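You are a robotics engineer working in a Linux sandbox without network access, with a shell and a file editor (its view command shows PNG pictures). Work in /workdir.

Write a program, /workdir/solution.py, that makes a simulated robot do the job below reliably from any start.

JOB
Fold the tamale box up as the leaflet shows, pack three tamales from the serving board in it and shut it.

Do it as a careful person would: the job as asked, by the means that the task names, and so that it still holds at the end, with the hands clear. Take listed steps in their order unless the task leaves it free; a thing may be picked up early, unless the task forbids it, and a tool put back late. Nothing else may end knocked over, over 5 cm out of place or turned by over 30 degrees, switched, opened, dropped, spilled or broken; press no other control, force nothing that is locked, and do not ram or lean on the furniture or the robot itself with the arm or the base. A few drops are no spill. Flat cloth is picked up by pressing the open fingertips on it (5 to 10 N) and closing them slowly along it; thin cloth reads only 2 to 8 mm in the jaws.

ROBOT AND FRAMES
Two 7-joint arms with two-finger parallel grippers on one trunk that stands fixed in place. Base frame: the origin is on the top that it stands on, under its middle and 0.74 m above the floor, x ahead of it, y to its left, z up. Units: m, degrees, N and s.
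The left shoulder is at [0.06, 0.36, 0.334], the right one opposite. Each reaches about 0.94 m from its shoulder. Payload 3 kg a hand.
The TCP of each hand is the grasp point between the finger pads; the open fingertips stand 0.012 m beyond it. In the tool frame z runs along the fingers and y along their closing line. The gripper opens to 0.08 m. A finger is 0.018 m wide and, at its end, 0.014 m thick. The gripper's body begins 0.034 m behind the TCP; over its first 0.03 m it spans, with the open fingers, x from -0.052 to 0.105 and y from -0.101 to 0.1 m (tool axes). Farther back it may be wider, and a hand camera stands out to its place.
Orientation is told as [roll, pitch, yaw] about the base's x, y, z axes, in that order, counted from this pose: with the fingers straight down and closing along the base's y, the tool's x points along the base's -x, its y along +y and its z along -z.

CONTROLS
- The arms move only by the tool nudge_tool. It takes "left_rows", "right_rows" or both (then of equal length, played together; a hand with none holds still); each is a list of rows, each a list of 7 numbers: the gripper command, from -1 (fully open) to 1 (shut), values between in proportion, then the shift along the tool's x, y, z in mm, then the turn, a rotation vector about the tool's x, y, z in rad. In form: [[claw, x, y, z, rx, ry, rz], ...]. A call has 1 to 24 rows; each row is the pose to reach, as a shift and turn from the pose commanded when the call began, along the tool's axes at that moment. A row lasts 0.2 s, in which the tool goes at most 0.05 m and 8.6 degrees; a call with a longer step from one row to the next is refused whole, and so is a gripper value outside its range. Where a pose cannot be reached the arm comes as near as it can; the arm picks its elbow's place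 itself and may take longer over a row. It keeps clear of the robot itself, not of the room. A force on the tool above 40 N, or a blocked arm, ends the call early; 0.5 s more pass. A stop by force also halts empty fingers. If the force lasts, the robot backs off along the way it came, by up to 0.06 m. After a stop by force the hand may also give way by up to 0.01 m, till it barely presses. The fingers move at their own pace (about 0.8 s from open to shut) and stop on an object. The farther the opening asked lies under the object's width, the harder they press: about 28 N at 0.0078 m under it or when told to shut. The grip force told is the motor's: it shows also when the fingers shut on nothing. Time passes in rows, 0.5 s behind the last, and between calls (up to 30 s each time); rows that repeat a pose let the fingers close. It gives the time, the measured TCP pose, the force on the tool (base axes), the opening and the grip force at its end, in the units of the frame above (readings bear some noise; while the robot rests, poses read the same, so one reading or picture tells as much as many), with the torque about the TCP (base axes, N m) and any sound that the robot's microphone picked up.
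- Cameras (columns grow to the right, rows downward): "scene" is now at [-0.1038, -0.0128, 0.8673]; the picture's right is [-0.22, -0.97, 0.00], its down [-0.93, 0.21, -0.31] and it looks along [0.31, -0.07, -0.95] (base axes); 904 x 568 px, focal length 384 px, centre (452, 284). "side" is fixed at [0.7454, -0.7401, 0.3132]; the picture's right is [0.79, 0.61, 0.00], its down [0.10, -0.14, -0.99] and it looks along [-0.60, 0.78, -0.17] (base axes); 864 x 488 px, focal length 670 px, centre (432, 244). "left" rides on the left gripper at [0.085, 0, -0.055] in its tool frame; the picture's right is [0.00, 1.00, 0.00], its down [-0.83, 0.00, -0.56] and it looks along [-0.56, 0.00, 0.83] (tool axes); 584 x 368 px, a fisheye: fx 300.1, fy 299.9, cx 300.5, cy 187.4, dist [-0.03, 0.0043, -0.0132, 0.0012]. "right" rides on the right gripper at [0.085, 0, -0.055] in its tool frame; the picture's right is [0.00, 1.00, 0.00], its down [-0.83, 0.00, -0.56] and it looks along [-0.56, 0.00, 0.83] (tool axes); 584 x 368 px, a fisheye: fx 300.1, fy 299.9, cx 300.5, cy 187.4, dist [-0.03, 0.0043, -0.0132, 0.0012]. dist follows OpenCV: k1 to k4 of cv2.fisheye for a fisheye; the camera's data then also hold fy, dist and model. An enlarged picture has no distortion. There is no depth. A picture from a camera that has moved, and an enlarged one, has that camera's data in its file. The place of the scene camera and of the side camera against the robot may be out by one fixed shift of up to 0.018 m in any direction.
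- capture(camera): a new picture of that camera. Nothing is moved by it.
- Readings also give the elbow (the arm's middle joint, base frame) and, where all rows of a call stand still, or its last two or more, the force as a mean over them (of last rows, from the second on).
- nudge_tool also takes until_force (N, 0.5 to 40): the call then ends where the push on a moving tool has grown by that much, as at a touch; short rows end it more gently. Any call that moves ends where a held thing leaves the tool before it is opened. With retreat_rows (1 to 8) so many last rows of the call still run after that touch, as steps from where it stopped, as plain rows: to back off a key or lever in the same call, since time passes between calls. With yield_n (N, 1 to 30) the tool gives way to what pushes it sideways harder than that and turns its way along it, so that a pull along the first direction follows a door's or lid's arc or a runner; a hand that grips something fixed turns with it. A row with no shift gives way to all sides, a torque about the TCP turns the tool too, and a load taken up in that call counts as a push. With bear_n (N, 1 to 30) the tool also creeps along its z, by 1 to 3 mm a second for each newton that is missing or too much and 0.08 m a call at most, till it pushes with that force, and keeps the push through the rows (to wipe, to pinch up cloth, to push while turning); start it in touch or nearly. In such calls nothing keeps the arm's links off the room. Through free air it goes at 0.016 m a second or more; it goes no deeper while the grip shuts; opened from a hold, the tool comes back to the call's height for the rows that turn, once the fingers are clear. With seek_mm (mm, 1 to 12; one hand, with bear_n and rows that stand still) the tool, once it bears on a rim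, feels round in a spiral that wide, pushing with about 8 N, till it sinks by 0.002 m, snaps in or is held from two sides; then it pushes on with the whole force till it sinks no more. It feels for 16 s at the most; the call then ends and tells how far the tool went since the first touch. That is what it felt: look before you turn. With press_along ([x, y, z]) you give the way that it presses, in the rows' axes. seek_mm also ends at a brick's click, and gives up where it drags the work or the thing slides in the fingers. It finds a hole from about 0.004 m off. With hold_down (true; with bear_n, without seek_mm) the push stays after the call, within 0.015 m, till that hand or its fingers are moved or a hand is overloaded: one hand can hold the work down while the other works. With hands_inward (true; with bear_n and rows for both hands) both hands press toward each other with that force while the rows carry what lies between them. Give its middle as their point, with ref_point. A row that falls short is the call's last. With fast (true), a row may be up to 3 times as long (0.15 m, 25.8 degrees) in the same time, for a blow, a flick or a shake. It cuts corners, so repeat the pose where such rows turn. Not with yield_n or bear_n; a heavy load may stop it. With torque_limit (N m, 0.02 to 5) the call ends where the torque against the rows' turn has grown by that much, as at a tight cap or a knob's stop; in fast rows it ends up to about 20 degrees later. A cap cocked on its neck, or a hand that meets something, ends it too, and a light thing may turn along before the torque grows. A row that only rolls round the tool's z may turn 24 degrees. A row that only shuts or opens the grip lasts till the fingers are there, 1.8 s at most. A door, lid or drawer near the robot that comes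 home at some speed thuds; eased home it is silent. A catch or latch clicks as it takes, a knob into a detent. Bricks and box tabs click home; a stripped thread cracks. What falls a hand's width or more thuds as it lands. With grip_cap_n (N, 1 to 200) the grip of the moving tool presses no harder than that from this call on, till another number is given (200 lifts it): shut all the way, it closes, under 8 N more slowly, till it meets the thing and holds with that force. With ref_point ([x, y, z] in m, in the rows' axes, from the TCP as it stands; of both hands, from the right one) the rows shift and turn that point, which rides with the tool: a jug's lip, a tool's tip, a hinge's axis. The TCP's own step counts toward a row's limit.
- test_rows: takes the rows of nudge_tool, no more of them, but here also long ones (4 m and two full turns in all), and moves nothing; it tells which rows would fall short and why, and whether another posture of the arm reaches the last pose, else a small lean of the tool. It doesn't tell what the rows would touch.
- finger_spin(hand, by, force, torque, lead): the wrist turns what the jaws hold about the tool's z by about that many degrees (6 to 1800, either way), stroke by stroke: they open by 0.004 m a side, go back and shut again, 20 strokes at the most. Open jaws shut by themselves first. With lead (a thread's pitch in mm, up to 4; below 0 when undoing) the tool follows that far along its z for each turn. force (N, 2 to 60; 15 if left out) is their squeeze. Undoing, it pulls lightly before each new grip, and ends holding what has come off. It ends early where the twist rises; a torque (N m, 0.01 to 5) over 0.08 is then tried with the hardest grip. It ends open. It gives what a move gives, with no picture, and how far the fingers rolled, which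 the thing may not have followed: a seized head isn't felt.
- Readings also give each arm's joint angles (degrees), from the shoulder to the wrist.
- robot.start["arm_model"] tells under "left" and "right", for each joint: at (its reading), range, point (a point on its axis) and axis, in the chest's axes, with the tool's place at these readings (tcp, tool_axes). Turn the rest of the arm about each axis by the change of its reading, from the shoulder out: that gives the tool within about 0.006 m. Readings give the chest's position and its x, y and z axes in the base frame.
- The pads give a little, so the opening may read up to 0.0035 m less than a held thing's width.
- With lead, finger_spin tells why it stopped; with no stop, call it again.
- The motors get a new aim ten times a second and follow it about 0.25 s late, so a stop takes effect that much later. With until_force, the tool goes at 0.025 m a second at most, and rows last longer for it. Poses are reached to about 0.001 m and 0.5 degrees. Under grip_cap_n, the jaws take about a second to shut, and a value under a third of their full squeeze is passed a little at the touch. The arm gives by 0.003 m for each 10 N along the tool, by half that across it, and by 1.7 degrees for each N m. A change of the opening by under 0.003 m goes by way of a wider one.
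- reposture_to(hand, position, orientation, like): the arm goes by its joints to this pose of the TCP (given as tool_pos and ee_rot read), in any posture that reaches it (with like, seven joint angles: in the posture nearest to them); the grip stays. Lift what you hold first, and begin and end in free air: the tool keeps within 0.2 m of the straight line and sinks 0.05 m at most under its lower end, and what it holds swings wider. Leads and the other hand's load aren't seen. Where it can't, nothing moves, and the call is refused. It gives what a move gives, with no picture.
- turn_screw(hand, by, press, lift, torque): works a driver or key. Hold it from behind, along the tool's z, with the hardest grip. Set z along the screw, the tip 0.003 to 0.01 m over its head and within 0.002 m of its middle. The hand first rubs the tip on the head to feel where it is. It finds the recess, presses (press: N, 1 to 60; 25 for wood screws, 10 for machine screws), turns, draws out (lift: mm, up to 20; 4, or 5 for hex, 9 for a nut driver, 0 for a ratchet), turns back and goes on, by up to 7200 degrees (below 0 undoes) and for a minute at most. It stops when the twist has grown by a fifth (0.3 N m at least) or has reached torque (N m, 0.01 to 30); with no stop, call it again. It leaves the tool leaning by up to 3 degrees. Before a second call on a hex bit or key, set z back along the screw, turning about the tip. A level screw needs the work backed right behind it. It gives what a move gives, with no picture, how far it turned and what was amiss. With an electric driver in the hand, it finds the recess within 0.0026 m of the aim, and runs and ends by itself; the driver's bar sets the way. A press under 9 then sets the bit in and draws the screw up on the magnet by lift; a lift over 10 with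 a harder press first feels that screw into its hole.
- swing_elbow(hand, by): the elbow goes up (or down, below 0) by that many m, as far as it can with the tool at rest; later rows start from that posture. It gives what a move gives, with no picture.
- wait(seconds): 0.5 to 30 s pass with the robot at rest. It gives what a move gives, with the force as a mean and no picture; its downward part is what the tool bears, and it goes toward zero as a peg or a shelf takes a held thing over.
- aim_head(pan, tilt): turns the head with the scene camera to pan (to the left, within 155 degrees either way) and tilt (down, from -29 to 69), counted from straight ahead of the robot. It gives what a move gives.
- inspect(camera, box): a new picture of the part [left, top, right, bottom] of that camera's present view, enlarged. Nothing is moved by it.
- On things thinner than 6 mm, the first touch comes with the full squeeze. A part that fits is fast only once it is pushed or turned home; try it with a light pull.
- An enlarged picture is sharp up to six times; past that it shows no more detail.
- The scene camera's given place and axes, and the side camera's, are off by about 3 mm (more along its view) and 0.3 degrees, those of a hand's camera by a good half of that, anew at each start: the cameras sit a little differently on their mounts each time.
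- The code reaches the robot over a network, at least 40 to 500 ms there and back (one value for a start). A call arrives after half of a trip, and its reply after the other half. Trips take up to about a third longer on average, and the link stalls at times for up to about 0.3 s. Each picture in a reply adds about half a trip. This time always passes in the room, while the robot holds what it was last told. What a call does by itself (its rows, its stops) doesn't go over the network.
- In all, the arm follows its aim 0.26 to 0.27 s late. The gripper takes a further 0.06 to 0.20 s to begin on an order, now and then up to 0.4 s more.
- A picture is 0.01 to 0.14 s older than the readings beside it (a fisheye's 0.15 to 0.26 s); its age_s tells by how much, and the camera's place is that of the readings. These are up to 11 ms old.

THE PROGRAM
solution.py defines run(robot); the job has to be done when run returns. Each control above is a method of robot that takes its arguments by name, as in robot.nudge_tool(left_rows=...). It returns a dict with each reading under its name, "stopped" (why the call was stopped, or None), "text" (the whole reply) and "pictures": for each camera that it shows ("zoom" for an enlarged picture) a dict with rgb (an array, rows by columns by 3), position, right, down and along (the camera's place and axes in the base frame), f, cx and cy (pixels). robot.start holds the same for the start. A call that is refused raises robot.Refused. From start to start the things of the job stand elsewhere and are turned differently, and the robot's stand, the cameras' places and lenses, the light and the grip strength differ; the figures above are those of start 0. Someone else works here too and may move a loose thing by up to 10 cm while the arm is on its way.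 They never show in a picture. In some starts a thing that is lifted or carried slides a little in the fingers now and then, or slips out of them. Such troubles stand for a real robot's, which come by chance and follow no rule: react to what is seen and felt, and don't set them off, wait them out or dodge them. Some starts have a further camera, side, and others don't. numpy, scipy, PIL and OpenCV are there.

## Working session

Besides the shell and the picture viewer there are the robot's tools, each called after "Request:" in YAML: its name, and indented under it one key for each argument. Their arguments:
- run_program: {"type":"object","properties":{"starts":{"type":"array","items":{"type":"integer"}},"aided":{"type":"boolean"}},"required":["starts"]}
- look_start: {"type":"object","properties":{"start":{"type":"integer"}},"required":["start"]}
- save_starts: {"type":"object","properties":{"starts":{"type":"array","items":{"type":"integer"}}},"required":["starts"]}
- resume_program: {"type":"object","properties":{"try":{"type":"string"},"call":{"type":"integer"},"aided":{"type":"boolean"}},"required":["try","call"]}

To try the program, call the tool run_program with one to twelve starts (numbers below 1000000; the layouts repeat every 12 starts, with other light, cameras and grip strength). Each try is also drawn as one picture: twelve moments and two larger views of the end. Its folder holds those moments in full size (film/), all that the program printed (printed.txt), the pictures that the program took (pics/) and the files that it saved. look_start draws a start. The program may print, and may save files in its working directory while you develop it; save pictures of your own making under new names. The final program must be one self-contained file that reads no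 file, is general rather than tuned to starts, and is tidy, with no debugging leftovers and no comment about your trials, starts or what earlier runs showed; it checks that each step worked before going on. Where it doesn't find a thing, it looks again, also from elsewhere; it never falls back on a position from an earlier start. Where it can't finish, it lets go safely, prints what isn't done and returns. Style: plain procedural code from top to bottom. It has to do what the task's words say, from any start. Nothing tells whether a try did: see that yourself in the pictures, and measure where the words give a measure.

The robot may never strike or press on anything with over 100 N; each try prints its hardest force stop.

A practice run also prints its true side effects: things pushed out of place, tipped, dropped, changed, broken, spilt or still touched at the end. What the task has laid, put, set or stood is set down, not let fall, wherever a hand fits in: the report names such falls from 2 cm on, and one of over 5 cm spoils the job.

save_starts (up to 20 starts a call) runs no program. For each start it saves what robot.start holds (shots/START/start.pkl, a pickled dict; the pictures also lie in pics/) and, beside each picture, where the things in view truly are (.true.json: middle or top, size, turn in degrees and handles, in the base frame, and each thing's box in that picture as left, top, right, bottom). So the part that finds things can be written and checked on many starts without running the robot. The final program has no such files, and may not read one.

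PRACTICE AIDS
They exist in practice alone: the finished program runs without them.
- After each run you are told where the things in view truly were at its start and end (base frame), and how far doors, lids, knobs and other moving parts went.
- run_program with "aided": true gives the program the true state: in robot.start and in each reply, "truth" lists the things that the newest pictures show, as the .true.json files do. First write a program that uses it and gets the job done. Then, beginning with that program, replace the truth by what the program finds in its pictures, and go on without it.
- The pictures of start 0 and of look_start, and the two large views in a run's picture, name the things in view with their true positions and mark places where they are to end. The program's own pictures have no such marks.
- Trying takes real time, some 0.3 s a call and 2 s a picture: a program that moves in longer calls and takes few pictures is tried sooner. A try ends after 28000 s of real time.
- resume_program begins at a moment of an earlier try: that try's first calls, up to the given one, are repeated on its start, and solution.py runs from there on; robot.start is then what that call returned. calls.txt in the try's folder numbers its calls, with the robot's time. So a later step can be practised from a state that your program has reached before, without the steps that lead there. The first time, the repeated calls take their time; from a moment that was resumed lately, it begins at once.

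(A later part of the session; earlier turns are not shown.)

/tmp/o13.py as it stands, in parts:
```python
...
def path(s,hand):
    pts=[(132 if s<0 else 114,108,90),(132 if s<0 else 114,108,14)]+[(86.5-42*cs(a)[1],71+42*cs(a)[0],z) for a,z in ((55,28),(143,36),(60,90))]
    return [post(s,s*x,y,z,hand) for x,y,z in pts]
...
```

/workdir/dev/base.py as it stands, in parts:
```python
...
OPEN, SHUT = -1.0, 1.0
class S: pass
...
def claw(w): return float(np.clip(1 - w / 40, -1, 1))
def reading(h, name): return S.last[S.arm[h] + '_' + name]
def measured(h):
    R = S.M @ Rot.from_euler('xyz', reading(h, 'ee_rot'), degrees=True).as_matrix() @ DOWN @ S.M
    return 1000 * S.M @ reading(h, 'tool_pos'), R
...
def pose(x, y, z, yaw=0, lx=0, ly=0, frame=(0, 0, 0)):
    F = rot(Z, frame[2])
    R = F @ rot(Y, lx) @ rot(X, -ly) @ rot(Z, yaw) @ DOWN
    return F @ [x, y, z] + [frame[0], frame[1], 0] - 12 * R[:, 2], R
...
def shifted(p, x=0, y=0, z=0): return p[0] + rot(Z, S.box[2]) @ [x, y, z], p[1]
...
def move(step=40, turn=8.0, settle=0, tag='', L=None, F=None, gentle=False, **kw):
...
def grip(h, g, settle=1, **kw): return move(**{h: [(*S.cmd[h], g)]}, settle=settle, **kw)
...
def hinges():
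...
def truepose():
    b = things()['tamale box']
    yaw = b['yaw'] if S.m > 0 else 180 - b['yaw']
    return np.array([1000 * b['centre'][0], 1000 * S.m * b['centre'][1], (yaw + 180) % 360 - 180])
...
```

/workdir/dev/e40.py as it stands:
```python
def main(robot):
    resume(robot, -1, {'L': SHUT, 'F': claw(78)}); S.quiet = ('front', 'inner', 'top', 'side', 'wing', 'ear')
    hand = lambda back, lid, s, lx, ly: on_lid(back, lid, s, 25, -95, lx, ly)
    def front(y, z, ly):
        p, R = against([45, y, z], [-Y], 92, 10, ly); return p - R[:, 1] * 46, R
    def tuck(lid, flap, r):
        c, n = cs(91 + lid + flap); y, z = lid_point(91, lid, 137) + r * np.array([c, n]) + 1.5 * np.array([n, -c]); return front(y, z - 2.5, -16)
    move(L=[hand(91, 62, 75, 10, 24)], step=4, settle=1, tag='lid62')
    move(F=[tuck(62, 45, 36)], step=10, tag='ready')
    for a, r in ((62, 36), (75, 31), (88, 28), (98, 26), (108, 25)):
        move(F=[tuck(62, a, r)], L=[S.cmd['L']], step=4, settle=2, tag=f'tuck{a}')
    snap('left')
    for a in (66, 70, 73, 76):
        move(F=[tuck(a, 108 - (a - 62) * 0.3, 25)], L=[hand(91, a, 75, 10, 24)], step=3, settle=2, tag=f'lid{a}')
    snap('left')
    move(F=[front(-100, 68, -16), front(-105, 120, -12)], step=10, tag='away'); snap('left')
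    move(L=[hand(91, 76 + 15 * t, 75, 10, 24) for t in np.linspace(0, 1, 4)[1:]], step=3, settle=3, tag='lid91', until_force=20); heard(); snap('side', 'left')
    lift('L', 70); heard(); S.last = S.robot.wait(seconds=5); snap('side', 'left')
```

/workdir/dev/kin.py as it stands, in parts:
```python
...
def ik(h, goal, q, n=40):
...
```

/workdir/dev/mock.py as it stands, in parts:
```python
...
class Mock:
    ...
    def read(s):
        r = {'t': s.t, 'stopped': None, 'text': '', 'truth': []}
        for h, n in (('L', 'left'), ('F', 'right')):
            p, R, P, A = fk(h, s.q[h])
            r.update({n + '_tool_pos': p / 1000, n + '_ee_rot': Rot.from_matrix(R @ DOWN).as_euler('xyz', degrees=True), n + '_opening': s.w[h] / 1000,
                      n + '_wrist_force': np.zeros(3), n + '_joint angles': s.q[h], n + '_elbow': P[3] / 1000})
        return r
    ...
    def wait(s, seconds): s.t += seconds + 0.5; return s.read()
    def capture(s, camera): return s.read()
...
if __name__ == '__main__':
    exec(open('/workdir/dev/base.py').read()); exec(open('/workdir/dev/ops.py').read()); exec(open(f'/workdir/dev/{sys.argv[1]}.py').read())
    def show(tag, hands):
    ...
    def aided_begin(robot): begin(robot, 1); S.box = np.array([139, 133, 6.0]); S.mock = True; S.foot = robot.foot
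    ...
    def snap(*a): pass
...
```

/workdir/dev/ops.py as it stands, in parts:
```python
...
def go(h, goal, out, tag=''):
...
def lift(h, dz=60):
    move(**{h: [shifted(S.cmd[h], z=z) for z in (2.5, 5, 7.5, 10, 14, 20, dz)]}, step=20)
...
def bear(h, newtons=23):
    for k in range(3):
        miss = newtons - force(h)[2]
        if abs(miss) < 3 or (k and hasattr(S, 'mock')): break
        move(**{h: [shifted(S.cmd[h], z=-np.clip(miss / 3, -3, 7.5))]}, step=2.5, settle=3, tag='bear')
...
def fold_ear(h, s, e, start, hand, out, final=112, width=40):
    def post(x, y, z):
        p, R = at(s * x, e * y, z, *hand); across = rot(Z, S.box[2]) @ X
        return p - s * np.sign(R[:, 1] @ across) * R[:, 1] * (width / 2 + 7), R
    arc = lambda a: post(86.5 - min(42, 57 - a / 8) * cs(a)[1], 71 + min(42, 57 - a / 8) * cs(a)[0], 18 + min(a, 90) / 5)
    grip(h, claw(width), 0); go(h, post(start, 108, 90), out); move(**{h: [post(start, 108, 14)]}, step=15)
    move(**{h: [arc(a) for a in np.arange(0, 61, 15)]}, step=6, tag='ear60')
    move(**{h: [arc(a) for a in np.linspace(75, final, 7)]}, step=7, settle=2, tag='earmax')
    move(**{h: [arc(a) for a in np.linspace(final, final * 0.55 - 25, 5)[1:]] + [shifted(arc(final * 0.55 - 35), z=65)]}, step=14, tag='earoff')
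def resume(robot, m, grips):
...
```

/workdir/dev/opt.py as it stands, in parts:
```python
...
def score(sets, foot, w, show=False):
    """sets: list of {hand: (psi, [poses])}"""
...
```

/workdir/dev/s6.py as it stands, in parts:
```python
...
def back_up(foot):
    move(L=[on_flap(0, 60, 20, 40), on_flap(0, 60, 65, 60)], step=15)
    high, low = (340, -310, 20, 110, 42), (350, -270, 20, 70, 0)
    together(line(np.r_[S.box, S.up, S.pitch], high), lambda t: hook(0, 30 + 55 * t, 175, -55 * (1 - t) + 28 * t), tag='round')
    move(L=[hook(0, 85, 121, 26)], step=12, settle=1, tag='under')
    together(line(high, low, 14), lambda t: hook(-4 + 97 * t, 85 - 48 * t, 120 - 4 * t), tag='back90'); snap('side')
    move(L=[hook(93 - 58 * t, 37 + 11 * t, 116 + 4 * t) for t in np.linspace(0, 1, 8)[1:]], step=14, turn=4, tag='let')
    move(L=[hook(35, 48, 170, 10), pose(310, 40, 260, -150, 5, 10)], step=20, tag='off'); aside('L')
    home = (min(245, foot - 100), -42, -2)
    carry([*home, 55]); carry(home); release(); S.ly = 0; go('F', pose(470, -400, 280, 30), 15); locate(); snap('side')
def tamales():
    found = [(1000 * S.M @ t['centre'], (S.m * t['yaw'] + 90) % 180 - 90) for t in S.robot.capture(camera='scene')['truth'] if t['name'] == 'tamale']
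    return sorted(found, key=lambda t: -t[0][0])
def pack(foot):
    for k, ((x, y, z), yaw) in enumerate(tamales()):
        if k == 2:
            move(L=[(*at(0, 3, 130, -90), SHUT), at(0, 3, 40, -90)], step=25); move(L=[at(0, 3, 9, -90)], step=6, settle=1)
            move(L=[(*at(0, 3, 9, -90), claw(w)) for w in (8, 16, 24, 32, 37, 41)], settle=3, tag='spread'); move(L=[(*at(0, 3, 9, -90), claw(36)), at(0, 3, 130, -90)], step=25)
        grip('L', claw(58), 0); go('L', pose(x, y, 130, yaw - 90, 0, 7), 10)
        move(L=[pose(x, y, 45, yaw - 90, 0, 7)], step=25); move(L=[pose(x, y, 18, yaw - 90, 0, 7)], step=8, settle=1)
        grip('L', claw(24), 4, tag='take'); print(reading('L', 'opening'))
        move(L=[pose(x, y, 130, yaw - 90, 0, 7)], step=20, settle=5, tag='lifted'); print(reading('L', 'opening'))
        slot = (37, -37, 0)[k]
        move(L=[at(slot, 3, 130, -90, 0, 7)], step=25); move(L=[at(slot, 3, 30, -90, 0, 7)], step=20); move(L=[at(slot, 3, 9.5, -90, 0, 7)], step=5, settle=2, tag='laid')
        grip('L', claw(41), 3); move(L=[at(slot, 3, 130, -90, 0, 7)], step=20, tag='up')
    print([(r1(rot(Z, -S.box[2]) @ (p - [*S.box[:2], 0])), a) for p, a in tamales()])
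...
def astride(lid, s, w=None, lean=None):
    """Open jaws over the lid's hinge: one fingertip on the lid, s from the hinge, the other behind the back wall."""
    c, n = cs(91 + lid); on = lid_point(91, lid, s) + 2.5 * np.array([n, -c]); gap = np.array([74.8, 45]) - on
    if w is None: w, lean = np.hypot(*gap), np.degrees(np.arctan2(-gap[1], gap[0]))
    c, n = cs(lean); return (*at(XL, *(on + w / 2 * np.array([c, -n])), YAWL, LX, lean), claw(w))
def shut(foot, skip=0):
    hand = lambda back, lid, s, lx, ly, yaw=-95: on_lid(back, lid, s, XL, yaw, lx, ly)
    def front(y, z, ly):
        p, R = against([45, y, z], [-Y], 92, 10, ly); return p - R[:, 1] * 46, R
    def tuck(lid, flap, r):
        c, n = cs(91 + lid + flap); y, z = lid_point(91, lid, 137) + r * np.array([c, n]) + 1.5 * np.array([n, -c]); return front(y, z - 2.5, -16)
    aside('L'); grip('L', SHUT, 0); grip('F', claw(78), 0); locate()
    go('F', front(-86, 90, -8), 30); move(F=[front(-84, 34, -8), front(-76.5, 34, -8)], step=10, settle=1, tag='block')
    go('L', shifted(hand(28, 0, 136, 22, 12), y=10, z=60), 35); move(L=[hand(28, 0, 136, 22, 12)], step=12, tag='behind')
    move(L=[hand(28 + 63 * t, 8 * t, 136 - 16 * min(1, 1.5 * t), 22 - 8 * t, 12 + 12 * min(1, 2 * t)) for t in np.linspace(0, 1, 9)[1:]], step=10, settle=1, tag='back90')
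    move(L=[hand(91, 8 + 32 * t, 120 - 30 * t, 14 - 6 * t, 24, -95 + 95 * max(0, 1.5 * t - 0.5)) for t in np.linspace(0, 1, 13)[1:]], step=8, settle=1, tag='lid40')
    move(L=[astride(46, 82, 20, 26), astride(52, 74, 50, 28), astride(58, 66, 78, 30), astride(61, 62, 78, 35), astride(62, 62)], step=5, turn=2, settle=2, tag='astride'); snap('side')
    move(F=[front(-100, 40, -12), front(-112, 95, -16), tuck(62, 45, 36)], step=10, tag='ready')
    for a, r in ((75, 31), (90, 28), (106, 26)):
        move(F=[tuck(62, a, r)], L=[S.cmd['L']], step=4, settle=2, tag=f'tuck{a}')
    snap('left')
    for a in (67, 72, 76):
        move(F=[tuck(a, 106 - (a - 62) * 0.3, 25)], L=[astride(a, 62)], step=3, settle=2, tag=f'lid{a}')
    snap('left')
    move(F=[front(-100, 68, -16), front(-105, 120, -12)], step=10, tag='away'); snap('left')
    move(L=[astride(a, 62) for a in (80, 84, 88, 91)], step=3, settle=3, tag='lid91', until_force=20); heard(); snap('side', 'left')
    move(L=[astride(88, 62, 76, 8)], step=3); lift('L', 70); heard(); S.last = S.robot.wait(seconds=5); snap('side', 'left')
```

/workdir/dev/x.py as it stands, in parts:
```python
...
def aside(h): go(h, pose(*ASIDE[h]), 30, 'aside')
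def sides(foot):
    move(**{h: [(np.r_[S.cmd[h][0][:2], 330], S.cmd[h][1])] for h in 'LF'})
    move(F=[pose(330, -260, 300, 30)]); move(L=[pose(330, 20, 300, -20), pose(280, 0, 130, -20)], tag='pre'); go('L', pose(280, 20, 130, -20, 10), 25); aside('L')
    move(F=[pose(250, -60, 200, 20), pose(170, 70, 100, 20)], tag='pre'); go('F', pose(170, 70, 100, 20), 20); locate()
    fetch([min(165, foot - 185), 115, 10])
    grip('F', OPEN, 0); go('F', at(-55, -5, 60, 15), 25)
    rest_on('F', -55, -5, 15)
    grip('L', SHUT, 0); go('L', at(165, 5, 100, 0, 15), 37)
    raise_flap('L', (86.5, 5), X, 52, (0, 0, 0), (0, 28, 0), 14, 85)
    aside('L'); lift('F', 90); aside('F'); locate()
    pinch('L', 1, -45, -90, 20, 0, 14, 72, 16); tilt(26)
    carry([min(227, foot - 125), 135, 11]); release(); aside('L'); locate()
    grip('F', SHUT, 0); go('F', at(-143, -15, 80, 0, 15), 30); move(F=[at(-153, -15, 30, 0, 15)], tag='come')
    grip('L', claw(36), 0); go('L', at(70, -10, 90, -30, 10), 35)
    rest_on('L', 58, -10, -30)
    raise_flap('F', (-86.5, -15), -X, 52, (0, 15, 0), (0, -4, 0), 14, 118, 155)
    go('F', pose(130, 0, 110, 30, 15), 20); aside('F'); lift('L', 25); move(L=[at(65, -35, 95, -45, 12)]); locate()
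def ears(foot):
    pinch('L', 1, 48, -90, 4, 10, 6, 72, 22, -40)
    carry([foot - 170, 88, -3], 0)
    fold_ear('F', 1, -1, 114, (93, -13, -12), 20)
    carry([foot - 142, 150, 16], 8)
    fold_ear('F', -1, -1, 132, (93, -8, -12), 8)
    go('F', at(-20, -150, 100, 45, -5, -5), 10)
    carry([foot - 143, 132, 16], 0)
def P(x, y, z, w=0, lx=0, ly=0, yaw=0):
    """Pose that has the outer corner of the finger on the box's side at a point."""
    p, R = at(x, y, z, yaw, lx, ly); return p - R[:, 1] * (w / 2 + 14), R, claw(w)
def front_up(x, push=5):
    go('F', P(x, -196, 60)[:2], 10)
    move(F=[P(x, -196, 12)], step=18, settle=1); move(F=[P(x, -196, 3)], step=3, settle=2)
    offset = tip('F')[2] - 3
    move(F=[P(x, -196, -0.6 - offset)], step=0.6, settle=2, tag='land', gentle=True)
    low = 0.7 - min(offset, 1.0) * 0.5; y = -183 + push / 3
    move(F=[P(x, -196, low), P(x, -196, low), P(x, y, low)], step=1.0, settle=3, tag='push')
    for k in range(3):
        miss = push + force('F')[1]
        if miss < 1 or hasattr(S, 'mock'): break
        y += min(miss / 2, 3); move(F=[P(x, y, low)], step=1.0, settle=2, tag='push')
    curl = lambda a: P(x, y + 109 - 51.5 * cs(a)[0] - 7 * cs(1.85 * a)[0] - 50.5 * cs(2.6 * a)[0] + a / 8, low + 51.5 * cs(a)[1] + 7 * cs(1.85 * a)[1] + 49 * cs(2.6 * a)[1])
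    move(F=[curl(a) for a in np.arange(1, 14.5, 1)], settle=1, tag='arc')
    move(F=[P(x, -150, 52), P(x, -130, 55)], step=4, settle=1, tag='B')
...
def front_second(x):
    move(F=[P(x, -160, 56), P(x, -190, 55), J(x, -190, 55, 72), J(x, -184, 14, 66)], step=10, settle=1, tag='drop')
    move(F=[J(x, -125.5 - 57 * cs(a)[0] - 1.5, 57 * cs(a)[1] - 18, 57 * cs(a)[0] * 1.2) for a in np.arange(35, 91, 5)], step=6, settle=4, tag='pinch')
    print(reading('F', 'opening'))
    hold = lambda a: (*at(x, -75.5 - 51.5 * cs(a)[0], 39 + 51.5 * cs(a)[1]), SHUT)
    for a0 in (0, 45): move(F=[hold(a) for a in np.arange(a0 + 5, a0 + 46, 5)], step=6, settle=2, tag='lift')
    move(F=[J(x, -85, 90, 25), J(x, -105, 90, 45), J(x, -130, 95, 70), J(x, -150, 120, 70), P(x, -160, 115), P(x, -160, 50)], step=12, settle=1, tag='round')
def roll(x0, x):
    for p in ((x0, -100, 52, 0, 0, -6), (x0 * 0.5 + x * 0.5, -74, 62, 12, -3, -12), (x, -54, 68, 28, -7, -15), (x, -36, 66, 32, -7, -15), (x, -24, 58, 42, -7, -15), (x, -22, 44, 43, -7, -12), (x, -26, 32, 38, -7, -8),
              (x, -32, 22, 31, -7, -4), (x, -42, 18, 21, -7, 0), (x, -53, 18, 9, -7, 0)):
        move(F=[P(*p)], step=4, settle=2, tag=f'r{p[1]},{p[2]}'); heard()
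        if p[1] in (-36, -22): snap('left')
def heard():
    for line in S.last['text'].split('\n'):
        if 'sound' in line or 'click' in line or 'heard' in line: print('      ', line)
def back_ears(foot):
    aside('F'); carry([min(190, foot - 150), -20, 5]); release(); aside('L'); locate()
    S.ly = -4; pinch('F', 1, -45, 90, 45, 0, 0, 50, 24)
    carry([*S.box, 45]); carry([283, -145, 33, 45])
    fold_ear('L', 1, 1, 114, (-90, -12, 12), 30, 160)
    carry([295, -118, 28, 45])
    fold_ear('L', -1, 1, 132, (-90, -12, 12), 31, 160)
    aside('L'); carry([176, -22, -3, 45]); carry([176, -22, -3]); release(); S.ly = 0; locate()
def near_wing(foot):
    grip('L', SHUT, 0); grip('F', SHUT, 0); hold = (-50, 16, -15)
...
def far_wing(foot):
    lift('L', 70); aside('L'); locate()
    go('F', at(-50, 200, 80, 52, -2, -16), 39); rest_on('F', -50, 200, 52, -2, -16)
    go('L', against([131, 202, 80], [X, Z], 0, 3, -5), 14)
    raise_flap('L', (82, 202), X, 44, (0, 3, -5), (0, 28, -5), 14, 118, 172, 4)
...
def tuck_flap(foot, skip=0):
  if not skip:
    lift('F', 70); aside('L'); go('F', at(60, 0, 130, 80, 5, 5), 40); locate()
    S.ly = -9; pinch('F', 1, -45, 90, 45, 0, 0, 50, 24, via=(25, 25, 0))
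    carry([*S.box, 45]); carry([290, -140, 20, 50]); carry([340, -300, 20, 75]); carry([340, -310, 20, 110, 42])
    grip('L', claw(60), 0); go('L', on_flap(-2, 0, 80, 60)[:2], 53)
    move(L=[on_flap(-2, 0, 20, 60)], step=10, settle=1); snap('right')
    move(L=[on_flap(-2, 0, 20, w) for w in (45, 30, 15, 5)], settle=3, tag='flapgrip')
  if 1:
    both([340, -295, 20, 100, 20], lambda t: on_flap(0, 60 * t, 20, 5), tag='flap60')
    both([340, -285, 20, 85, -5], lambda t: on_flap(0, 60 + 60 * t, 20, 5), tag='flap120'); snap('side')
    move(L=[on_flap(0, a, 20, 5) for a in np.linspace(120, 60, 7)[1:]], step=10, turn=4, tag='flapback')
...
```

View /tmp/m.png

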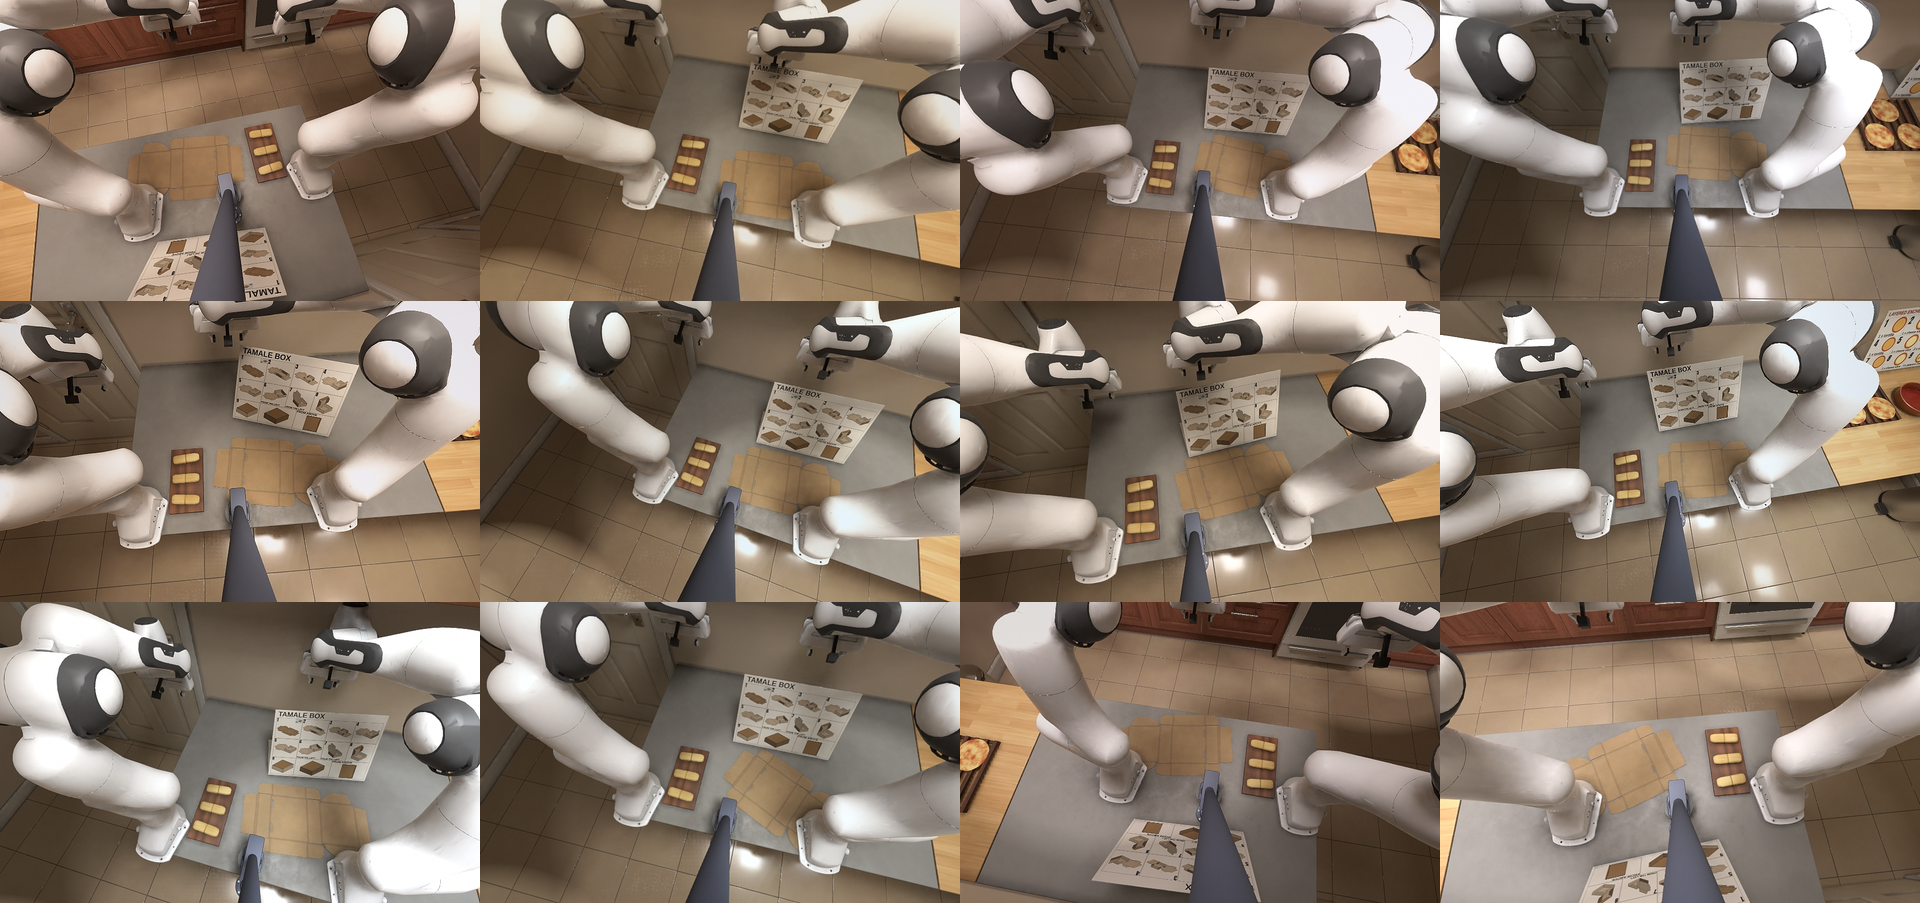

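```bash
cd /workdir; python3 - <<'E'
s=open('dev/s6.py').read()
s=s.replace("""    move(L=[astride(46, 82""","""    move(F=[front(-100, 40, -12), front(-118, 95, -16)], step=10)
    move(L=[astride(46, 82""").replace("move(F=[front(-100, 40, -12), front(-112, 95, -16), tuck(62, 45, 36)]","move(F=[tuck(62, 45, 36)]")
open('dev/s6.py','w').write(s)
s=open('dev/s3.py').read()
s+='''def seat():
    for k in range(2):
        grip('F', SHUT, 4, tag='shut'); clicks = S.last.get('heard', '').count('click')
        for j in range(7):
            move(F=[shifted(S.cmd['F'], z=-2)], step=1.0, settle=2, tag='down', gentle=True); clicks += S.last.get('heard', '').count('click')
            if clicks >= 2 or S.last['stopped'] or hasattr(S, 'mock') and j == 1: break
        print('CLICKS', clicks); grip('F', claw(30), 3, tag='open')
        if clicks >= 2 or hasattr(S, 'mock'): break
        move(F=[P(-45, -53, 20, 9, -7, 0)], step=3)
    lift('F', 70)
'''
open('dev/s3.py','w').write(s)
E
cat > /tmp/mk6.py <<'E'
def tamales(): return [(np.array([x,-195,22.]),0) for x in (228,146,64)]
def main(robot):
    aided_begin(robot); foot = S.foot
    sides(foot); ears(foot); bear('L', 15); front_up(-15); front_second(-15); roll(-15, -45); seat()
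    back_ears(foot); near_wing(foot); far_wing(foot); tuck_flap(foot); back_up(foot); pack(foot); shut(foot)
E
cat dev/s[1-6].py /tmp/mk6.py > dev/x.py; export OMP_NUM_THREADS=1; (python3 dev/mock.py x 315 > /tmp/a315 &  python3 dev/mock.py x 345 > /tmp/a345; wait); python3 dev/mock.py x 370 > /tmp/a370; for f in 315 345 370; do echo == $f; grep '!!' /tmp/a$f | sed -e 's/ q\[[^]]*\]//g' | cut -c1-150; done
```

```text
== 315
         t=38 F[77,101,24] !! Fpole=10(hand/)
         t=40 F[77,101,14] !! Fpole=10(hand/)
         t=47 L[279,146,24] !! Lself=44(strip/l2) Llim=3(j7)
         t=49 L[279,146,15] !! Llim=1(j7)
land     t=52 L[279,146,11] !! Llim=-0(j7)
bear     t=54 F[77,100,6] !! Fpole=10(hand/)
push     t=58 L[270,145,13] !! Llim=-3(j7)
arc      t=63 L[245,140,54] !! Lself=38(strip/l2) Llim=-2(j7)
drop     t=66 L[277,146,18] !! Lself=30(strip/l2) Llim=1(j7)
up       t=71 L[229,138,42] !! Lself=44(strip/l2) Llim=0(j7)
back     t=75 L[265,144,89] !! Lself=24(strip/l2) Llim=5(j4)
aside    t=79 L[338,190,282] !! Lself=25(strip/l2) Llim=5(j4)
         t=81 F[77,100,96] !! Fpole=10(hand/)
         t=104 L[281,107,27] !! Lleaf=9(hand)
release  t=106 L[252,101,89] !! Lself=38(strip/l2)
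aside    t=110 L[338,190,282] !! Lself=38(strip/l2)
come     t=117 F[46,92,42] !! Fpole=18(hand/)
         t=122 L[263,139,102] !! Lself=38(strip/l2)
         t=124 L[249,136,24] !! Lself=26(strip/l2)
         t=127 F[46,92,25] !! Fpole=17(hand/)
         t=129 F[46,92,16] !! Fpole=17(hand/)
land     t=131 F[46,92,13] !! Fpole=17(hand/)
push     t=138 F[55,93,14] !! Fpole=17(hand/)
drop     t=146 F[47,92,19] !! Fpole=19(hand/)
up       t=152 F[113,105,41] !! Fpole=23(hand/)
over     t=156 F[139,110,32] !! arms=6(hand/hand)
back     t=161 F[75,97,90] !! arms=11(hand/hand) Flim=2(j7)
         t=171 L[249,136,31] !! Lself=50(strip/l2)
         t=172 L[263,114,107] !! Lself=33(strip/l2)
         t=181 L[266,199,35] !! Lself=36(wrist/col) Lleaf=-1(hand) Llim=-5(j4)
pinch    t=184 L[260,198,35] !! Lself=33(wrist/col) Lleaf=11(hand) Llim=-5(j4)
carry    t=188 L[234,131,36] !! Lself=37(wrist/col) Llim=-9(j3)
         t=193 F[224,-28,95] !! Fself=51(strip/l2)
ear60    t=198 F[161,-9,35] !! Fpole=12(hand/)
earmax   t=201 F[161,28,41] !! Fpole=5(hand/)
earoff   t=204 F[178,-26,93] !! Fpole=5(hand/) Fself=43(strip/l2)
carry    t=208 L[238,219,35] !! Lself=9(wrist/col) Llim=-9(j4)
         t=209 F[178,-26,93] !! Fself=43(strip/l2)
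         t=213 F[100,16,106] !! Fpole=10(hand/) Fself=43(strip/l2)
         t=215 F[100,16,30] !! Fpole=-27(hand/)
ear60    t=219 F[175,54,46] !! Fpole=-22(hand/)
carry    t=232 L[242,202,36] !! Lself=13(wrist/col) Llim=-9(j4)
bear     t=234 L[242,202,30] !! Lself=24(wrist/col) Llim=-4(j4)
         t=238 F[215,-74,72] !! Fself=49(strip/l2)
lift     t=271 F[178,55,103] !! arms=21(hand/hand)
round    t=276 F[206,-39,62] !! arms=19(hand/hand)
r-54,68  t=285 F[151,39,72] !! Fpole=19(hand/) Flim=-24(j7)
r-36,66  t=288 F[147,54,70] !! Fpole=15(hand/) Flim=-23(j7)
r-24,58  t=290 F[145,61,60] !! Fpole=11(hand/) Flim=-24(j7)
r-22,44  t=292 F[145,62,48] !! Fpole=8(hand/) Flim=-22(j7)
r-26,32  t=294 F[144,61,39] !! Fpole=7(hand/) Flim=-12(j7)
r-32,22  t=295 F[145,59,32] !! Fpole=7(hand/) Flim=-3(j7)
r-42,18  t=297 F[146,55,30] !! Fpole=7(hand/) Flim=3(j7)
r-53,18  t=299 F[147,50,30] !! Fpole=6(hand/) Flim=5(j7)
shut     t=301 F[147,50,30] !! Fpole=6(hand/) Flim=5(j7)
down     t=302 F[147,50,28] !! Fpole=6(hand/) Flim=4(j7)
down     t=304 F[147,50,26] !! Fpole=6(hand/) Flim=4(j7)
open     t=306 F[147,50,26] !! Fpole=6(hand/) Flim=4(j7)
         t=308 F[147,50,96] !! Fpole=6(hand/) Flim=4(j7)
carry    t=317 L[247,35,36] !! Lself=30(wrist/col) Lleaf=11(hand) Llim=-28(j3)
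         t=319 L[257,36,36] !! Lleaf=2(hand) Llim=-28(j3)
release  t=321 L[257,36,99] !! Lleaf=7(hand) Llim=-46(j3)
aside    t=325 L[338,190,282] !! Llim=-46(j3)
         t=330 F[255,-60,93] !! Fself=47(strip/l2)
         t=333 F[255,-58,37] !! Fleaf=8(hand)
pinch    t=336 F[255,-58,37] !! Fleaf=8(hand)
carry    t=338 F[255,-58,82] !! Fleaf=11(hand)
carry    t=343 F[381,-136,82] !! Fleaf=8(hand)
earmax   t=358 L[300,-88,87] !! arms=24(hand/hand)
         t=410 L[250,179,26] !! Lleaf=-0(hand)
         t=412 L[250,179,16] !! Lleaf=-4(hand)
         t=416 F[42,192,92] !! arms=13(l2/l7)
         t=418 F[42,192,24] !! arms=12(l2/l7)
         t=420 F[42,192,15] !! arms=23(l2/l7)
bear     t=425 L[250,179,9] !! Lleaf=-8(hand)
push     t=428 F[49,191,13] !! arms=24(l2/l7)
arc      t=433 F[70,190,50] !! arms=16(l2/l7)
drop     t=436 F[44,192,18] !! arms=10(l2/l7)
up       t=442 F[100,189,42] !! arms=19(l2/l7)
over     t=447 F[139,187,24] !! arms=19(hand/hand)
flat     t=449 F[139,187,20] !! arms=19(hand/hand)
back     t=453 F[67,191,84] !! arms=19(l2/l7)
         t=456 L[250,179,79] !! arms=20(l2/l7) Lleaf=-7(hand)
         t=472 L[327,171,93] !! Lleaf=5(hand)
         t=474 L[327,171,25] !! Lleaf=-25(hand)
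         t=476 L[327,171,16] !! Lleaf=-29(hand)
land     t=478 L[327,171,13] !! Lleaf=-31(hand)
push     t=484 L[317,172,14] !! Lleaf=-30(hand)
arc      t=489 L[296,173,49] !! Lleaf=-20(hand)
drop     t=493 L[325,171,19] !! Lleaf=-26(hand)
up       t=498 L[268,174,39] !! Lleaf=-23(hand)
over     t=502 L[242,176,21] !! arms=15(hand/l7) Lleaf=7(hand)
flat     t=504 L[242,176,17] !! arms=16(hand/l7)
back     t=509 L[301,173,83] !! arms=18(hand/l7) Lleaf=-22(hand)
aside    t=516 L[338,190,282] !! Lleaf=11(hand)
         t=526 F[260,-73,83] !! Fself=47(strip/l2)
carry    t=534 F[260,-73,82] !! Fself=48(strip/l2)
carry    t=539 F[387,-154,87] !! Fself=48(strip/l2)
back90   t=587 L[277,-250,273] F[447,-284,107] !! arms=24(hand/wrist)
carry    t=606 F[300,-92,92] !! Fself=50(strip/l2)
         t=621 L[228,-194,142] !! Lleaf=9(hand)
         t=634 L[252,-39,42] !! Lleaf=8(hand)
laid     t=636 L[252,-39,21] !! Lleaf=-1(hand)
         t=638 L[252,-39,21] !! Lleaf=-1(hand)
up       t=640 L[252,-39,142] !! Lleaf=7(hand)
         t=679 L[64,-194,142] !! Lpole=20(wrist/)
         t=681 L[64,-194,57] !! Lpole=20(wrist/)
         t=683 L[64,-194,30] !! Lpole=21(wrist/)
take     t=684 L[64,-194,30] !! Lpole=22(wrist/)
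lifted   t=688 L[64,-194,142] !! Lpole=20(wrist/)
         t=690 L[215,-38,142] !! Lpole=20(wrist/)
         t=715 L[244,222,159] !! Lself=48(wrist/l2) Llim=-2(j4)
behind   t=717 L[243,212,99] !! Lself=38(wrist/l2) Llim=-2(j4)
back90   t=724 L[235,26,186] !! Lself=37(wrist/l2) Llim=-3(j4)
         t=732 F[303,-173,99] !! Fself=25(strip/l2) Flim=4(j4)
astride  t=737 L[233,11,75] !! Llim=5(j6)
ready    t=739 F[304,-139,109] !! Fself=29(strip/l2) Flim=5(j4)
tuck75   t=741 L[233,11,75] F[304,-126,97] !! Llim=5(j6) Fself=42(strip/l2)
tuck90   t=743 L[233,11,75] F[305,-118,95] !! Llim=5(j6) Fself=49(strip/l2)
tuck106  t=745 L[233,11,75] F[305,-111,94] !! Llim=5(j6)
away     t=754 F[303,-160,124] !! Fself=36(strip/l2) Flim=6(j4)
== 345
         t=39 F[107,101,24] !! Fpole=14(hand/)
         t=40 F[107,101,14] !! Fpole=14(hand/)
bear     t=54 F[107,100,6] !! Fpole=15(hand/)
push     t=59 L[300,145,13] !! Llim=5(j7)
arc      t=63 L[275,140,54] !! Llim=5(j7)
drop     t=67 L[307,146,18] !! Lself=49(strip/l2)
back     t=75 L[295,144,89] !! Lself=42(strip/l2)
aside    t=79 L[338,190,282] !! Lself=42(strip/l2)
         t=82 F[107,100,96] !! Fpole=14(hand/)
         t=105 L[311,107,27] !! Lleaf=9(hand)
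release  t=107 L[282,101,89] !! Lself=53(strip/l2)
aside    t=111 L[338,190,282] !! Lself=51(strip/l2)
         t=124 L[279,136,24] !! Lself=46(strip/l2)
over     t=157 F[169,110,32] !! arms=6(hand/hand)
back     t=161 F[105,97,90] !! arms=11(hand/hand) Flim=5(j7)
         t=173 L[293,114,107] !! Lself=51(strip/l2)
         t=181 L[296,199,35] !! Lleaf=-1(hand)
pinch    t=184 L[290,197,35] !! Lleaf=11(hand)
carry    t=209 L[268,219,35] !! Lself=53(strip/l2)
         t=216 F[130,16,30] !! Fpole=-1(hand/)
ear60    t=220 F[205,54,46] !! Fpole=4(hand/)
carry    t=233 L[272,202,35] !! Lself=41(strip/l2)
bear     t=235 L[272,202,30] !! Lself=45(strip/l2)
lift     t=272 F[208,55,102] !! arms=21(hand/hand)
round    t=277 F[235,-39,62] !! arms=19(hand/hand)
r-54,68  t=286 F[181,39,72] !! Flim=-16(j7)
r-36,66  t=288 F[177,54,70] !! Flim=-15(j7)
r-24,58  t=290 F[175,61,60] !! Flim=-17(j7)
r-22,44  t=292 F[174,62,48] !! Flim=-14(j7)
r-26,32  t=294 F[174,61,39] !! Flim=-3(j7)
r-32,22  t=296 F[175,59,32] !! Flim=5(j7)
carry    t=318 L[272,35,35] !! Lself=46(strip/l2)
         t=320 L[282,36,35] !! Lleaf=6(hand)
release  t=322 L[282,36,98] !! Lleaf=12(hand)
         t=333 F[280,-58,37] !! Fleaf=12(hand)
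pinch    t=336 F[280,-58,37] !! Fleaf=12(hand)
earmax   t=358 L[300,-88,87] !! arms=24(hand/hand)
         t=417 F[42,192,92] !! arms=13(l2/l7)
         t=418 F[42,192,24] !! arms=12(l2/l7)
         t=420 F[42,192,15] !! arms=23(l2/l7)
push     t=429 F[49,191,13] !! arms=24(l2/l7)
arc      t=434 F[70,190,50] !! arms=16(l2/l7)
drop     t=437 F[44,192,18] !! arms=10(l2/l7)
up       t=442 F[100,189,42] !! arms=19(l2/l7)
over     t=447 F[139,187,24] !! arms=19(hand/hand)
flat     t=449 F[139,187,20] !! arms=19(hand/hand)
back     t=454 F[67,191,84] !! arms=19(l2/l7)
         t=457 L[250,179,79] !! arms=20(l2/l7)
         t=474 L[327,171,25] !! Lleaf=2(hand)
         t=476 L[327,171,16] !! Lleaf=-2(hand)
land     t=479 L[327,171,13] !! Lleaf=-4(hand)
push     t=485 L[317,172,14] !! Lleaf=-4(hand)
arc      t=490 L[296,173,49] !! Lleaf=7(hand)
drop     t=493 L[325,171,19] !! Lleaf=1(hand)
up       t=498 L[268,174,39] !! Lleaf=4(hand)
over     t=503 L[242,176,21] !! arms=15(hand/l7)
flat     t=505 L[242,176,17] !! arms=16(hand/l7)
back     t=509 L[301,173,83] !! arms=18(hand/l7) Lleaf=5(hand)
         t=527 F[260,-73,83] !! Fself=47(strip/l2)
carry    t=534 F[260,-73,82] !! Fself=48(strip/l2)
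carry    t=539 F[387,-154,87] !! Fself=48(strip/l2)
back90   t=587 L[277,-250,273] F[447,-284,107] !! arms=24(hand/wrist)
         t=634 L[282,-39,42] !! Lleaf=8(hand)
laid     t=636 L[282,-39,21] !! Lleaf=-1(hand)
         t=638 L[282,-39,21] !! Lleaf=-1(hand)
up       t=640 L[282,-39,142] !! Lleaf=7(hand)
         t=678 L[64,-194,142] !! Lpole=20(wrist/)
         t=680 L[64,-194,57] !! Lpole=20(wrist/)
         t=682 L[64,-194,30] !! Lpole=21(wrist/)
take     t=684 L[64,-194,30] !! Lpole=22(wrist/)
lifted   t=687 L[64,-194,142] !! Lpole=20(wrist/)
         t=690 L[245,-38,142] !! Lpole=22(wrist/)
         t=715 L[274,222,159] !! Llim=3(j4)
behind   t=717 L[273,212,99] !! Llim=3(j4)
back90   t=724 L[265,26,186] !! Llim=2(j4)
         t=731 F[333,-173,99] !! Fself=50(strip/l2)
== 370
         t=39 F[112,101,24] !! Fpole=16(hand/)
         t=41 F[112,101,14] !! Fpole=16(hand/)
bear     t=55 F[112,100,6] !! Fpole=17(hand/)
push     t=59 L[305,145,13] !! Llim=6(j7)
drop     t=68 L[312,146,18] !! Lself=52(strip/l2)
back     t=76 L[300,144,89] !! Lself=45(strip/l2)
aside    t=80 L[338,190,282] !! Lself=45(strip/l2)
         t=83 F[112,100,96] !! Fpole=16(hand/)
         t=125 L[286,136,24] !! Lself=50(strip/l2)
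over     t=158 F[176,110,32] !! arms=6(hand/hand)
back     t=162 F[112,97,90] !! arms=11(hand/hand)
         t=217 F[155,16,30] !! Fpole=22(hand/)
carry    t=234 L[297,202,35] !! Lself=52(strip/l2)
lift     t=273 F[233,55,102] !! arms=21(hand/hand)
round    t=278 F[260,-39,62] !! arms=19(hand/hand)
r-54,68  t=287 F[206,39,72] !! Flim=1(j7)
r-36,66  t=289 F[202,54,70] !! Flim=1(j7)
r-24,58  t=291 F[200,61,60] !! Flim=-3(j7)
r-22,44  t=293 F[199,62,48] !! Flim=-1(j7)
earmax   t=359 L[300,-88,87] !! arms=24(hand/hand)
         t=417 F[42,192,92] !! arms=13(l2/l7)
         t=419 F[42,192,24] !! arms=12(l2/l7)
         t=421 F[42,192,15] !! arms=23(l2/l7)
push     t=429 F[49,191,13] !! arms=24(l2/l7)
arc      t=434 F[70,190,50] !! arms=16(l2/l7)
drop     t=438 F[44,192,18] !! arms=10(l2/l7)
up       t=443 F[100,189,42] !! arms=19(l2/l7)
over     t=448 F[139,187,24] !! arms=19(hand/hand)
flat     t=450 F[139,187,20] !! arms=19(hand/hand)
back     t=455 F[67,191,84] !! arms=19(l2/l7)
         t=457 L[250,179,79] !! arms=20(l2/l7)
over     t=503 L[242,176,21] !! arms=15(hand/l7)
flat     t=505 L[242,176,17] !! arms=16(hand/l7)
back     t=510 L[301,173,83] !! arms=18(hand/l7)
         t=527 F[260,-73,83] !! Fself=47(strip/l2)
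carry    t=535 F[260,-73,82] !! Fself=48(strip/l2)
carry    t=540 F[387,-154,87] !! Fself=48(strip/l2)
back90   t=588 L[277,-250,273] F[447,-284,107] !! arms=24(hand/wrist)
         t=679 L[64,-194,142] !! Lpole=20(wrist/)
         t=681 L[64,-194,57] !! Lpole=20(wrist/)
         t=683 L[64,-194,30] !! Lpole=21(wrist/)
take     t=685 L[64,-194,30] !! Lpole=22(wrist/)
lifted   t=688 L[64,-194,142] !! Lpole=20(wrist/)
         t=691 L[245,-38,142] !! Lpole=22(wrist/)
         t=716 L[274,222,159] !! Llim=3(j4)
behind   t=718 L[273,212,99] !! Llim=3(j4)
back90   t=724 L[265,26,186] !! Llim=2(j4)
         t=732 F[333,-173,99] !! Fself=50(strip/l2)
```

```bash
cd /workdir; sed -i 's/foot = S.foot/foot = 370/' /tmp/mk6.py; cat dev/s[1-6].py /tmp/mk6.py > dev/x.py; export OMP_NUM_THREADS=1; python3 dev/mock.py x 356 > /tmp/a356 &
cat > /tmp/o18.py <<'E'
import sys; sys.path.insert(0,'/workdir/dev')
exec(open('/workdir/dev/opt.py').read())
for x in (312,):
  for yaw,lx,ly,psi in ((0,-18,-15,30),(0,-18,-15,45),(0,-20,-25,30),(0,-20,-25,45),(0,-20,-25,15),(-30,-20,-25,30),(30,-20,-25,30)):
    P=[pose(x-15,200,90,yaw,lx,ly),pose(x-15,200,16,yaw,lx,ly),pose(x-3,200,16,yaw,lx,ly)]
    print(yaw,lx,ly,psi); score([{'L':(psi,P),'F':(20,[pose(330,-260,300,30)])}],x,{'L':0,'F':0},True)
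E
python3 /tmp/o18.py; wait;  grep 'leaf' /tmp/a356 | sed -e 's/ q\[[^]]*\]//g' | cut -c1-150
```

```text
0 -18 -15 30
    {'L': [-72, 31, 103, 170, -84, 52, 109], 'F': [-140, 51, 161, 163, -16, 67, 4]} Lself=-1(strip/l2) Lleaf=6(hand) Llim=-6(j7) Flim=3(j3)
0 -18 -15 45
    {'L': [-68, 45, 97, 170, -90, 66, 110], 'F': [-140, 51, 161, 163, -16, 67, 4]} Lself=-4(strip/l2) Lleaf=6(hand) Llim=-3(j7) Flim=3(j3)
0 -20 -25 30
    {'L': [-57, 30, 97, 165, -77, 64, 113], 'F': [-140, 51, 161, 163, -16, 67, 4]} Lself=23(strip/l2) Lleaf=5(hand) Llim=-6(j7) Flim=3(j3)
0 -20 -25 45
    {'L': [-54, 45, 93, 165, -84, 78, 115], 'F': [-140, 51, 161, 163, -16, 67, 4]} Lself=22(strip/l2) Lleaf=5(hand) Llim=-5(j7) Flim=3(j3)
0 -20 -25 15
    {'L': [-66, 16, 108, 166, -69, 51, 109], 'F': [-140, 51, 161, 163, -16, 67, 4]} Lself=31(strip/l2) Lleaf=5(hand) Llim=8(j4) Flim=3(j3)
-30 -20 -25 30
    {'L': [-57, 30, 97, 165, -77, 64, 83], 'F': [-140, 51, 161, 163, -16, 67, 4]} Lself=23(strip/l2) Lleaf=6(hand) Ltable=12() Llim=9(j4) Flim=3(j3)
30 -20 -25 30
    {'L': [-57, 30, 97, 165, -77, 64, 143], 'F': [-140, 51, 161, 163, -16, 67, 4]} Lself=23(strip/l2) Lleaf=-15(hand) Llim=-36(j7) Flim=3(j3)
         t=182 L[303,199,35] !! Lleaf=2(hand)
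carry    t=189 L[289,131,36] !! Lleaf=10(hand)
carry    t=210 L[293,219,35] !! Lleaf=10(hand)
carry    t=234 L[297,202,35] !! Lself=52(strip/l2) Lleaf=5(hand)
bear     t=235 L[297,202,30] !! Lleaf=3(hand)
carry    t=319 L[272,35,35] !! Lleaf=5(hand)
         t=475 L[327,171,25] !! Lleaf=12(hand)
         t=477 L[327,171,16] !! Lleaf=8(hand)
land     t=479 L[327,171,13] !! Lleaf=6(hand)
push     t=486 L[317,172,14] !! Lleaf=6(hand)
drop     t=494 L[325,171,19] !! Lleaf=11(hand)
laid     t=637 L[282,-39,21] !! Lleaf=9(hand)
         t=638 L[282,-39,21] !! Lleaf=9(hand)
```

```bash
cd /workdir; python3 - <<'E'
s=open('dev/s1.py').read()
a=s.index("    move(**{h: [(np.r_"); b=s.index("    move(F=[pose(250, -60")
s=s[:a]+s[b:]
s=s.replace("def sides(foot):","""def survey():
    move(**{h: [(np.r_[S.cmd[h][0][:2], 345], S.cmd[h][1])] for h in 'LF'})
    move(L=[pose(470, 380, 340, -60)], F=[pose(400, -300, 330, 40)], settle=1); record('L1', 'SL')
    move(F=[pose(300, -150, 320, 90)], settle=1); record('F1', 'F')
    move(F=[pose(330, 20, 320, 170)], settle=1); record('F2', 'F')
    edge = leaflet()
    if edge is not None:
        middle, along = edge; out = np.array([along[1], -along[0]])
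        foot = min((middle + along * (y - middle[1]) / along[1])[0] for y in (60, 260)); push = min(43, 372 - foot); print('FOOT', foot)
        if push > 6:
            frame = (*middle, np.degrees(np.arctan2(out[1], out[0]))); finger = lambda x, z: pose(x, 0, z, 0, -20, 0, frame)
            move(F=[pose(300, 40, 260, 60), (*finger(-30, 110), OPEN), finger(-20, 18)], step=25, settle=1, tag='near')
            move(F=[finger(push - 1, 18)], step=4, settle=2, tag='shove'); move(F=[finger(push - 25, 22), finger(push - 40, 110), pose(300, 40, 240, 20)], step=25, tag='shoved')
    move(F=[pose(330, -260, 300, 30)])
    move(L=[pose(360, 60, 340, -170)], settle=1); record('L2', 'L')
    move(L=[pose(330, 20, 300, -20), pose(280, 0, 130, -20)], tag='pre'); go('L', pose(280, 20, 130, -20, 10), 25); aside('L')
def sides(foot):""")
open('dev/s1.py','w').write(s)
s=open('dev/s6.py').read()
s=s.replace("; snap('side', 'left')","").replace("; snap('side')","").replace("; snap('left')","").replace("    snap('left')\n","")
s=s.replace("lift('L', 70); heard(); S.last = S.robot.wait(seconds=5)","lift('L', 70); aside('L'); locate()").replace("tag='astride')","tag='astride'); record('astride')").replace("step=10, tag='away')","step=10, tag='away'); record('away')")
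s=s.replace("go('L', pose(x, y, 130, yaw - 90, 0, 7), 10)\n","go('L', pose(x, y, 130, yaw - 90, 0, 7), 10); record('tamale', 'L')\n").replace("step=20, tag='up')","step=20, tag='up'); record('packed', 'L')").replace("def pack(foot):\n","def pack(foot):\n    record('board')\n")
s=s.replace("S.robot.capture(camera='scene')['truth'] if","S.robot.capture(camera='scene')['truth'] + S.robot.start['truth'][:0] if")
open('dev/s6.py','w').write(s)
s=open('dev/s5.py').read()
s=s.replace("; snap('side')","").replace("snap('right')","record('flap', 'LF')")
open('dev/s5.py','w').write(s)
s=open('dev/s3.py').read()
s=s.replace("        if p[1] in (-36, -22): snap('left')\n","").replace("; heard()\n","\n")
s=s.replace("go('F', P(x, -196, 60)[:2], 10)","go('F', P(x, -196, 60)[:2], 10); record('front')").replace("step=12, settle=1, tag='round')","step=12, settle=1, tag='round'); record('round', 'LF')").replace("    lift('F', 70)\n","    lift('F', 70); record('seated', 'LF')\n")
open('dev/s3.py','w').write(s)
s=open('dev/ops.py').read()
s=s.replace("step=14, tag='earoff')","step=14, tag='earoff'); record('ear', 'LF')")
open('dev/ops.py','w').write(s)
E
cat > dev/e41.py <<'E'
import pickle
LOOKS = []
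def record(tag, cams='SLF'):
    seen = {}; pics = {}
    for c in cams:
        if c == 'S':
            k = S.robot.start['pictures']['scene']; d = S.M @ [S.box[0], S.box[1] + 50, 0] / 1000 - k['position']; u, v = [k['f'] * (d @ k[a]) / (d @ k['along']) + k[b] for a, b in (('right', 'cx'), ('down', 'cy'))]; w = k['f'] * 0.36
            r = S.robot.inspect(camera='scene', box=[int(u - w), int(v - 0.7 * w), int(u + w), int(v + 0.7 * w)]); pic = r['pictures']['zoom']
        else: r = S.robot.capture(camera=S.arm[c]); pic = r['pictures'][S.arm[c]]
        pics[c] = {**pic, 'rgb': cv2.imencode('.png', pic['rgb'])[1]}; seen.update({(t['name'], tuple(t.get('centre', ()))): t for t in r['truth']})
    S.last = {**S.last, 'truth': list(seen.values())}
    LOOKS.append(dict(tag=tag, pics=pics, truth=S.last['truth'], m=S.m, box=np.r_[S.box, S.up, S.pitch], t=S.last['t'], q={h: np.array(reading(h, 'joint angles')) for h in 'LF'}, tool={h: measured(h) for h in 'LF'}, w={h: 1000 * reading(h, 'opening') for h in 'LF'}))
    pickle.dump(LOOKS, open('looks.pkl', 'wb'))
def locate():
    S.last = S.robot.wait(seconds=0.5); record('locate'); S.box = truepose(); print('LOCATE', hinges())
def leaflet():
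    t = [t for t in S.robot.start['truth'] if t['name'] == 'box leaflet' and t['centre'][0] > 0]
    if not t: return None
    a = np.radians(t[0]['yaw']); u = np.array([np.cos(a), np.sin(a)]); c = 1000 * np.array(t[0]['centre'][:2]) + 96.5 * np.array([u[1], -u[0]])
    return c * [1, S.m], u * [1, S.m]
def main(robot):
    aided_begin(robot); foot = 370; survey()
    sides(foot); ears(foot); bear('L', 15); front_up(-15); front_second(-15); roll(-15, -45); seat(); S.quiet = ('front', 'inner', 'top', 'side')
    back_ears(foot); near_wing(foot); far_wing(foot); tuck_flap(foot); back_up(foot); pack(foot); shut(foot)
E
cat > /tmp/mk7.py <<'E'
def record(*a): pass
def leaflet(): return np.array([S.foot,200.]), np.array([0,1.])
def main(robot):
    robot.q['L']=ik('L',pose(590,0,330),robot.q['L']); robot.q['F']=ik('F',pose(430,-520,340),robot.q['F']); robot.start=robot.read()
    aided_begin(robot); survey(); move(F=[pose(250, -60, 200, 20), pose(170, 70, 100, 20)], tag='pre'); go('F', pose(170, 70, 100, 20), 20)
E
cat dev/s[1-6].py /tmp/mk7.py > dev/x.py; python3 dev/mock.py x 315 v | cut -c1-200
```

```text
FOOT 315.0
near     t=17 F[291,200,29] q[63,38,5,114,-49,29,111]  
shove    t=22 F[353,200,29] q[58,41,5,109,-48,29,104] !! Fleaf=-32(hand)
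shoved   t=25 F[300,40,252] q[40,-8,19,140,3,47,36] !! Fleaf=-9(hand)
pre      t=38 L[280,0,142] q[33,0,26,152,0,28,38]  
   wander [-18.  21. -47.]
aside    t=46 L[338,190,282] q[-106,39,136,152,-17,71,27]  
pre      t=49 F[170,70,112] q[46,9,28,148,-10,24,63]  
```

```bash
cd /workdir; cat dev/base.py dev/ops.py dev/s[1-6].py dev/e41.py > solution.py
```

```text
(no output)
```

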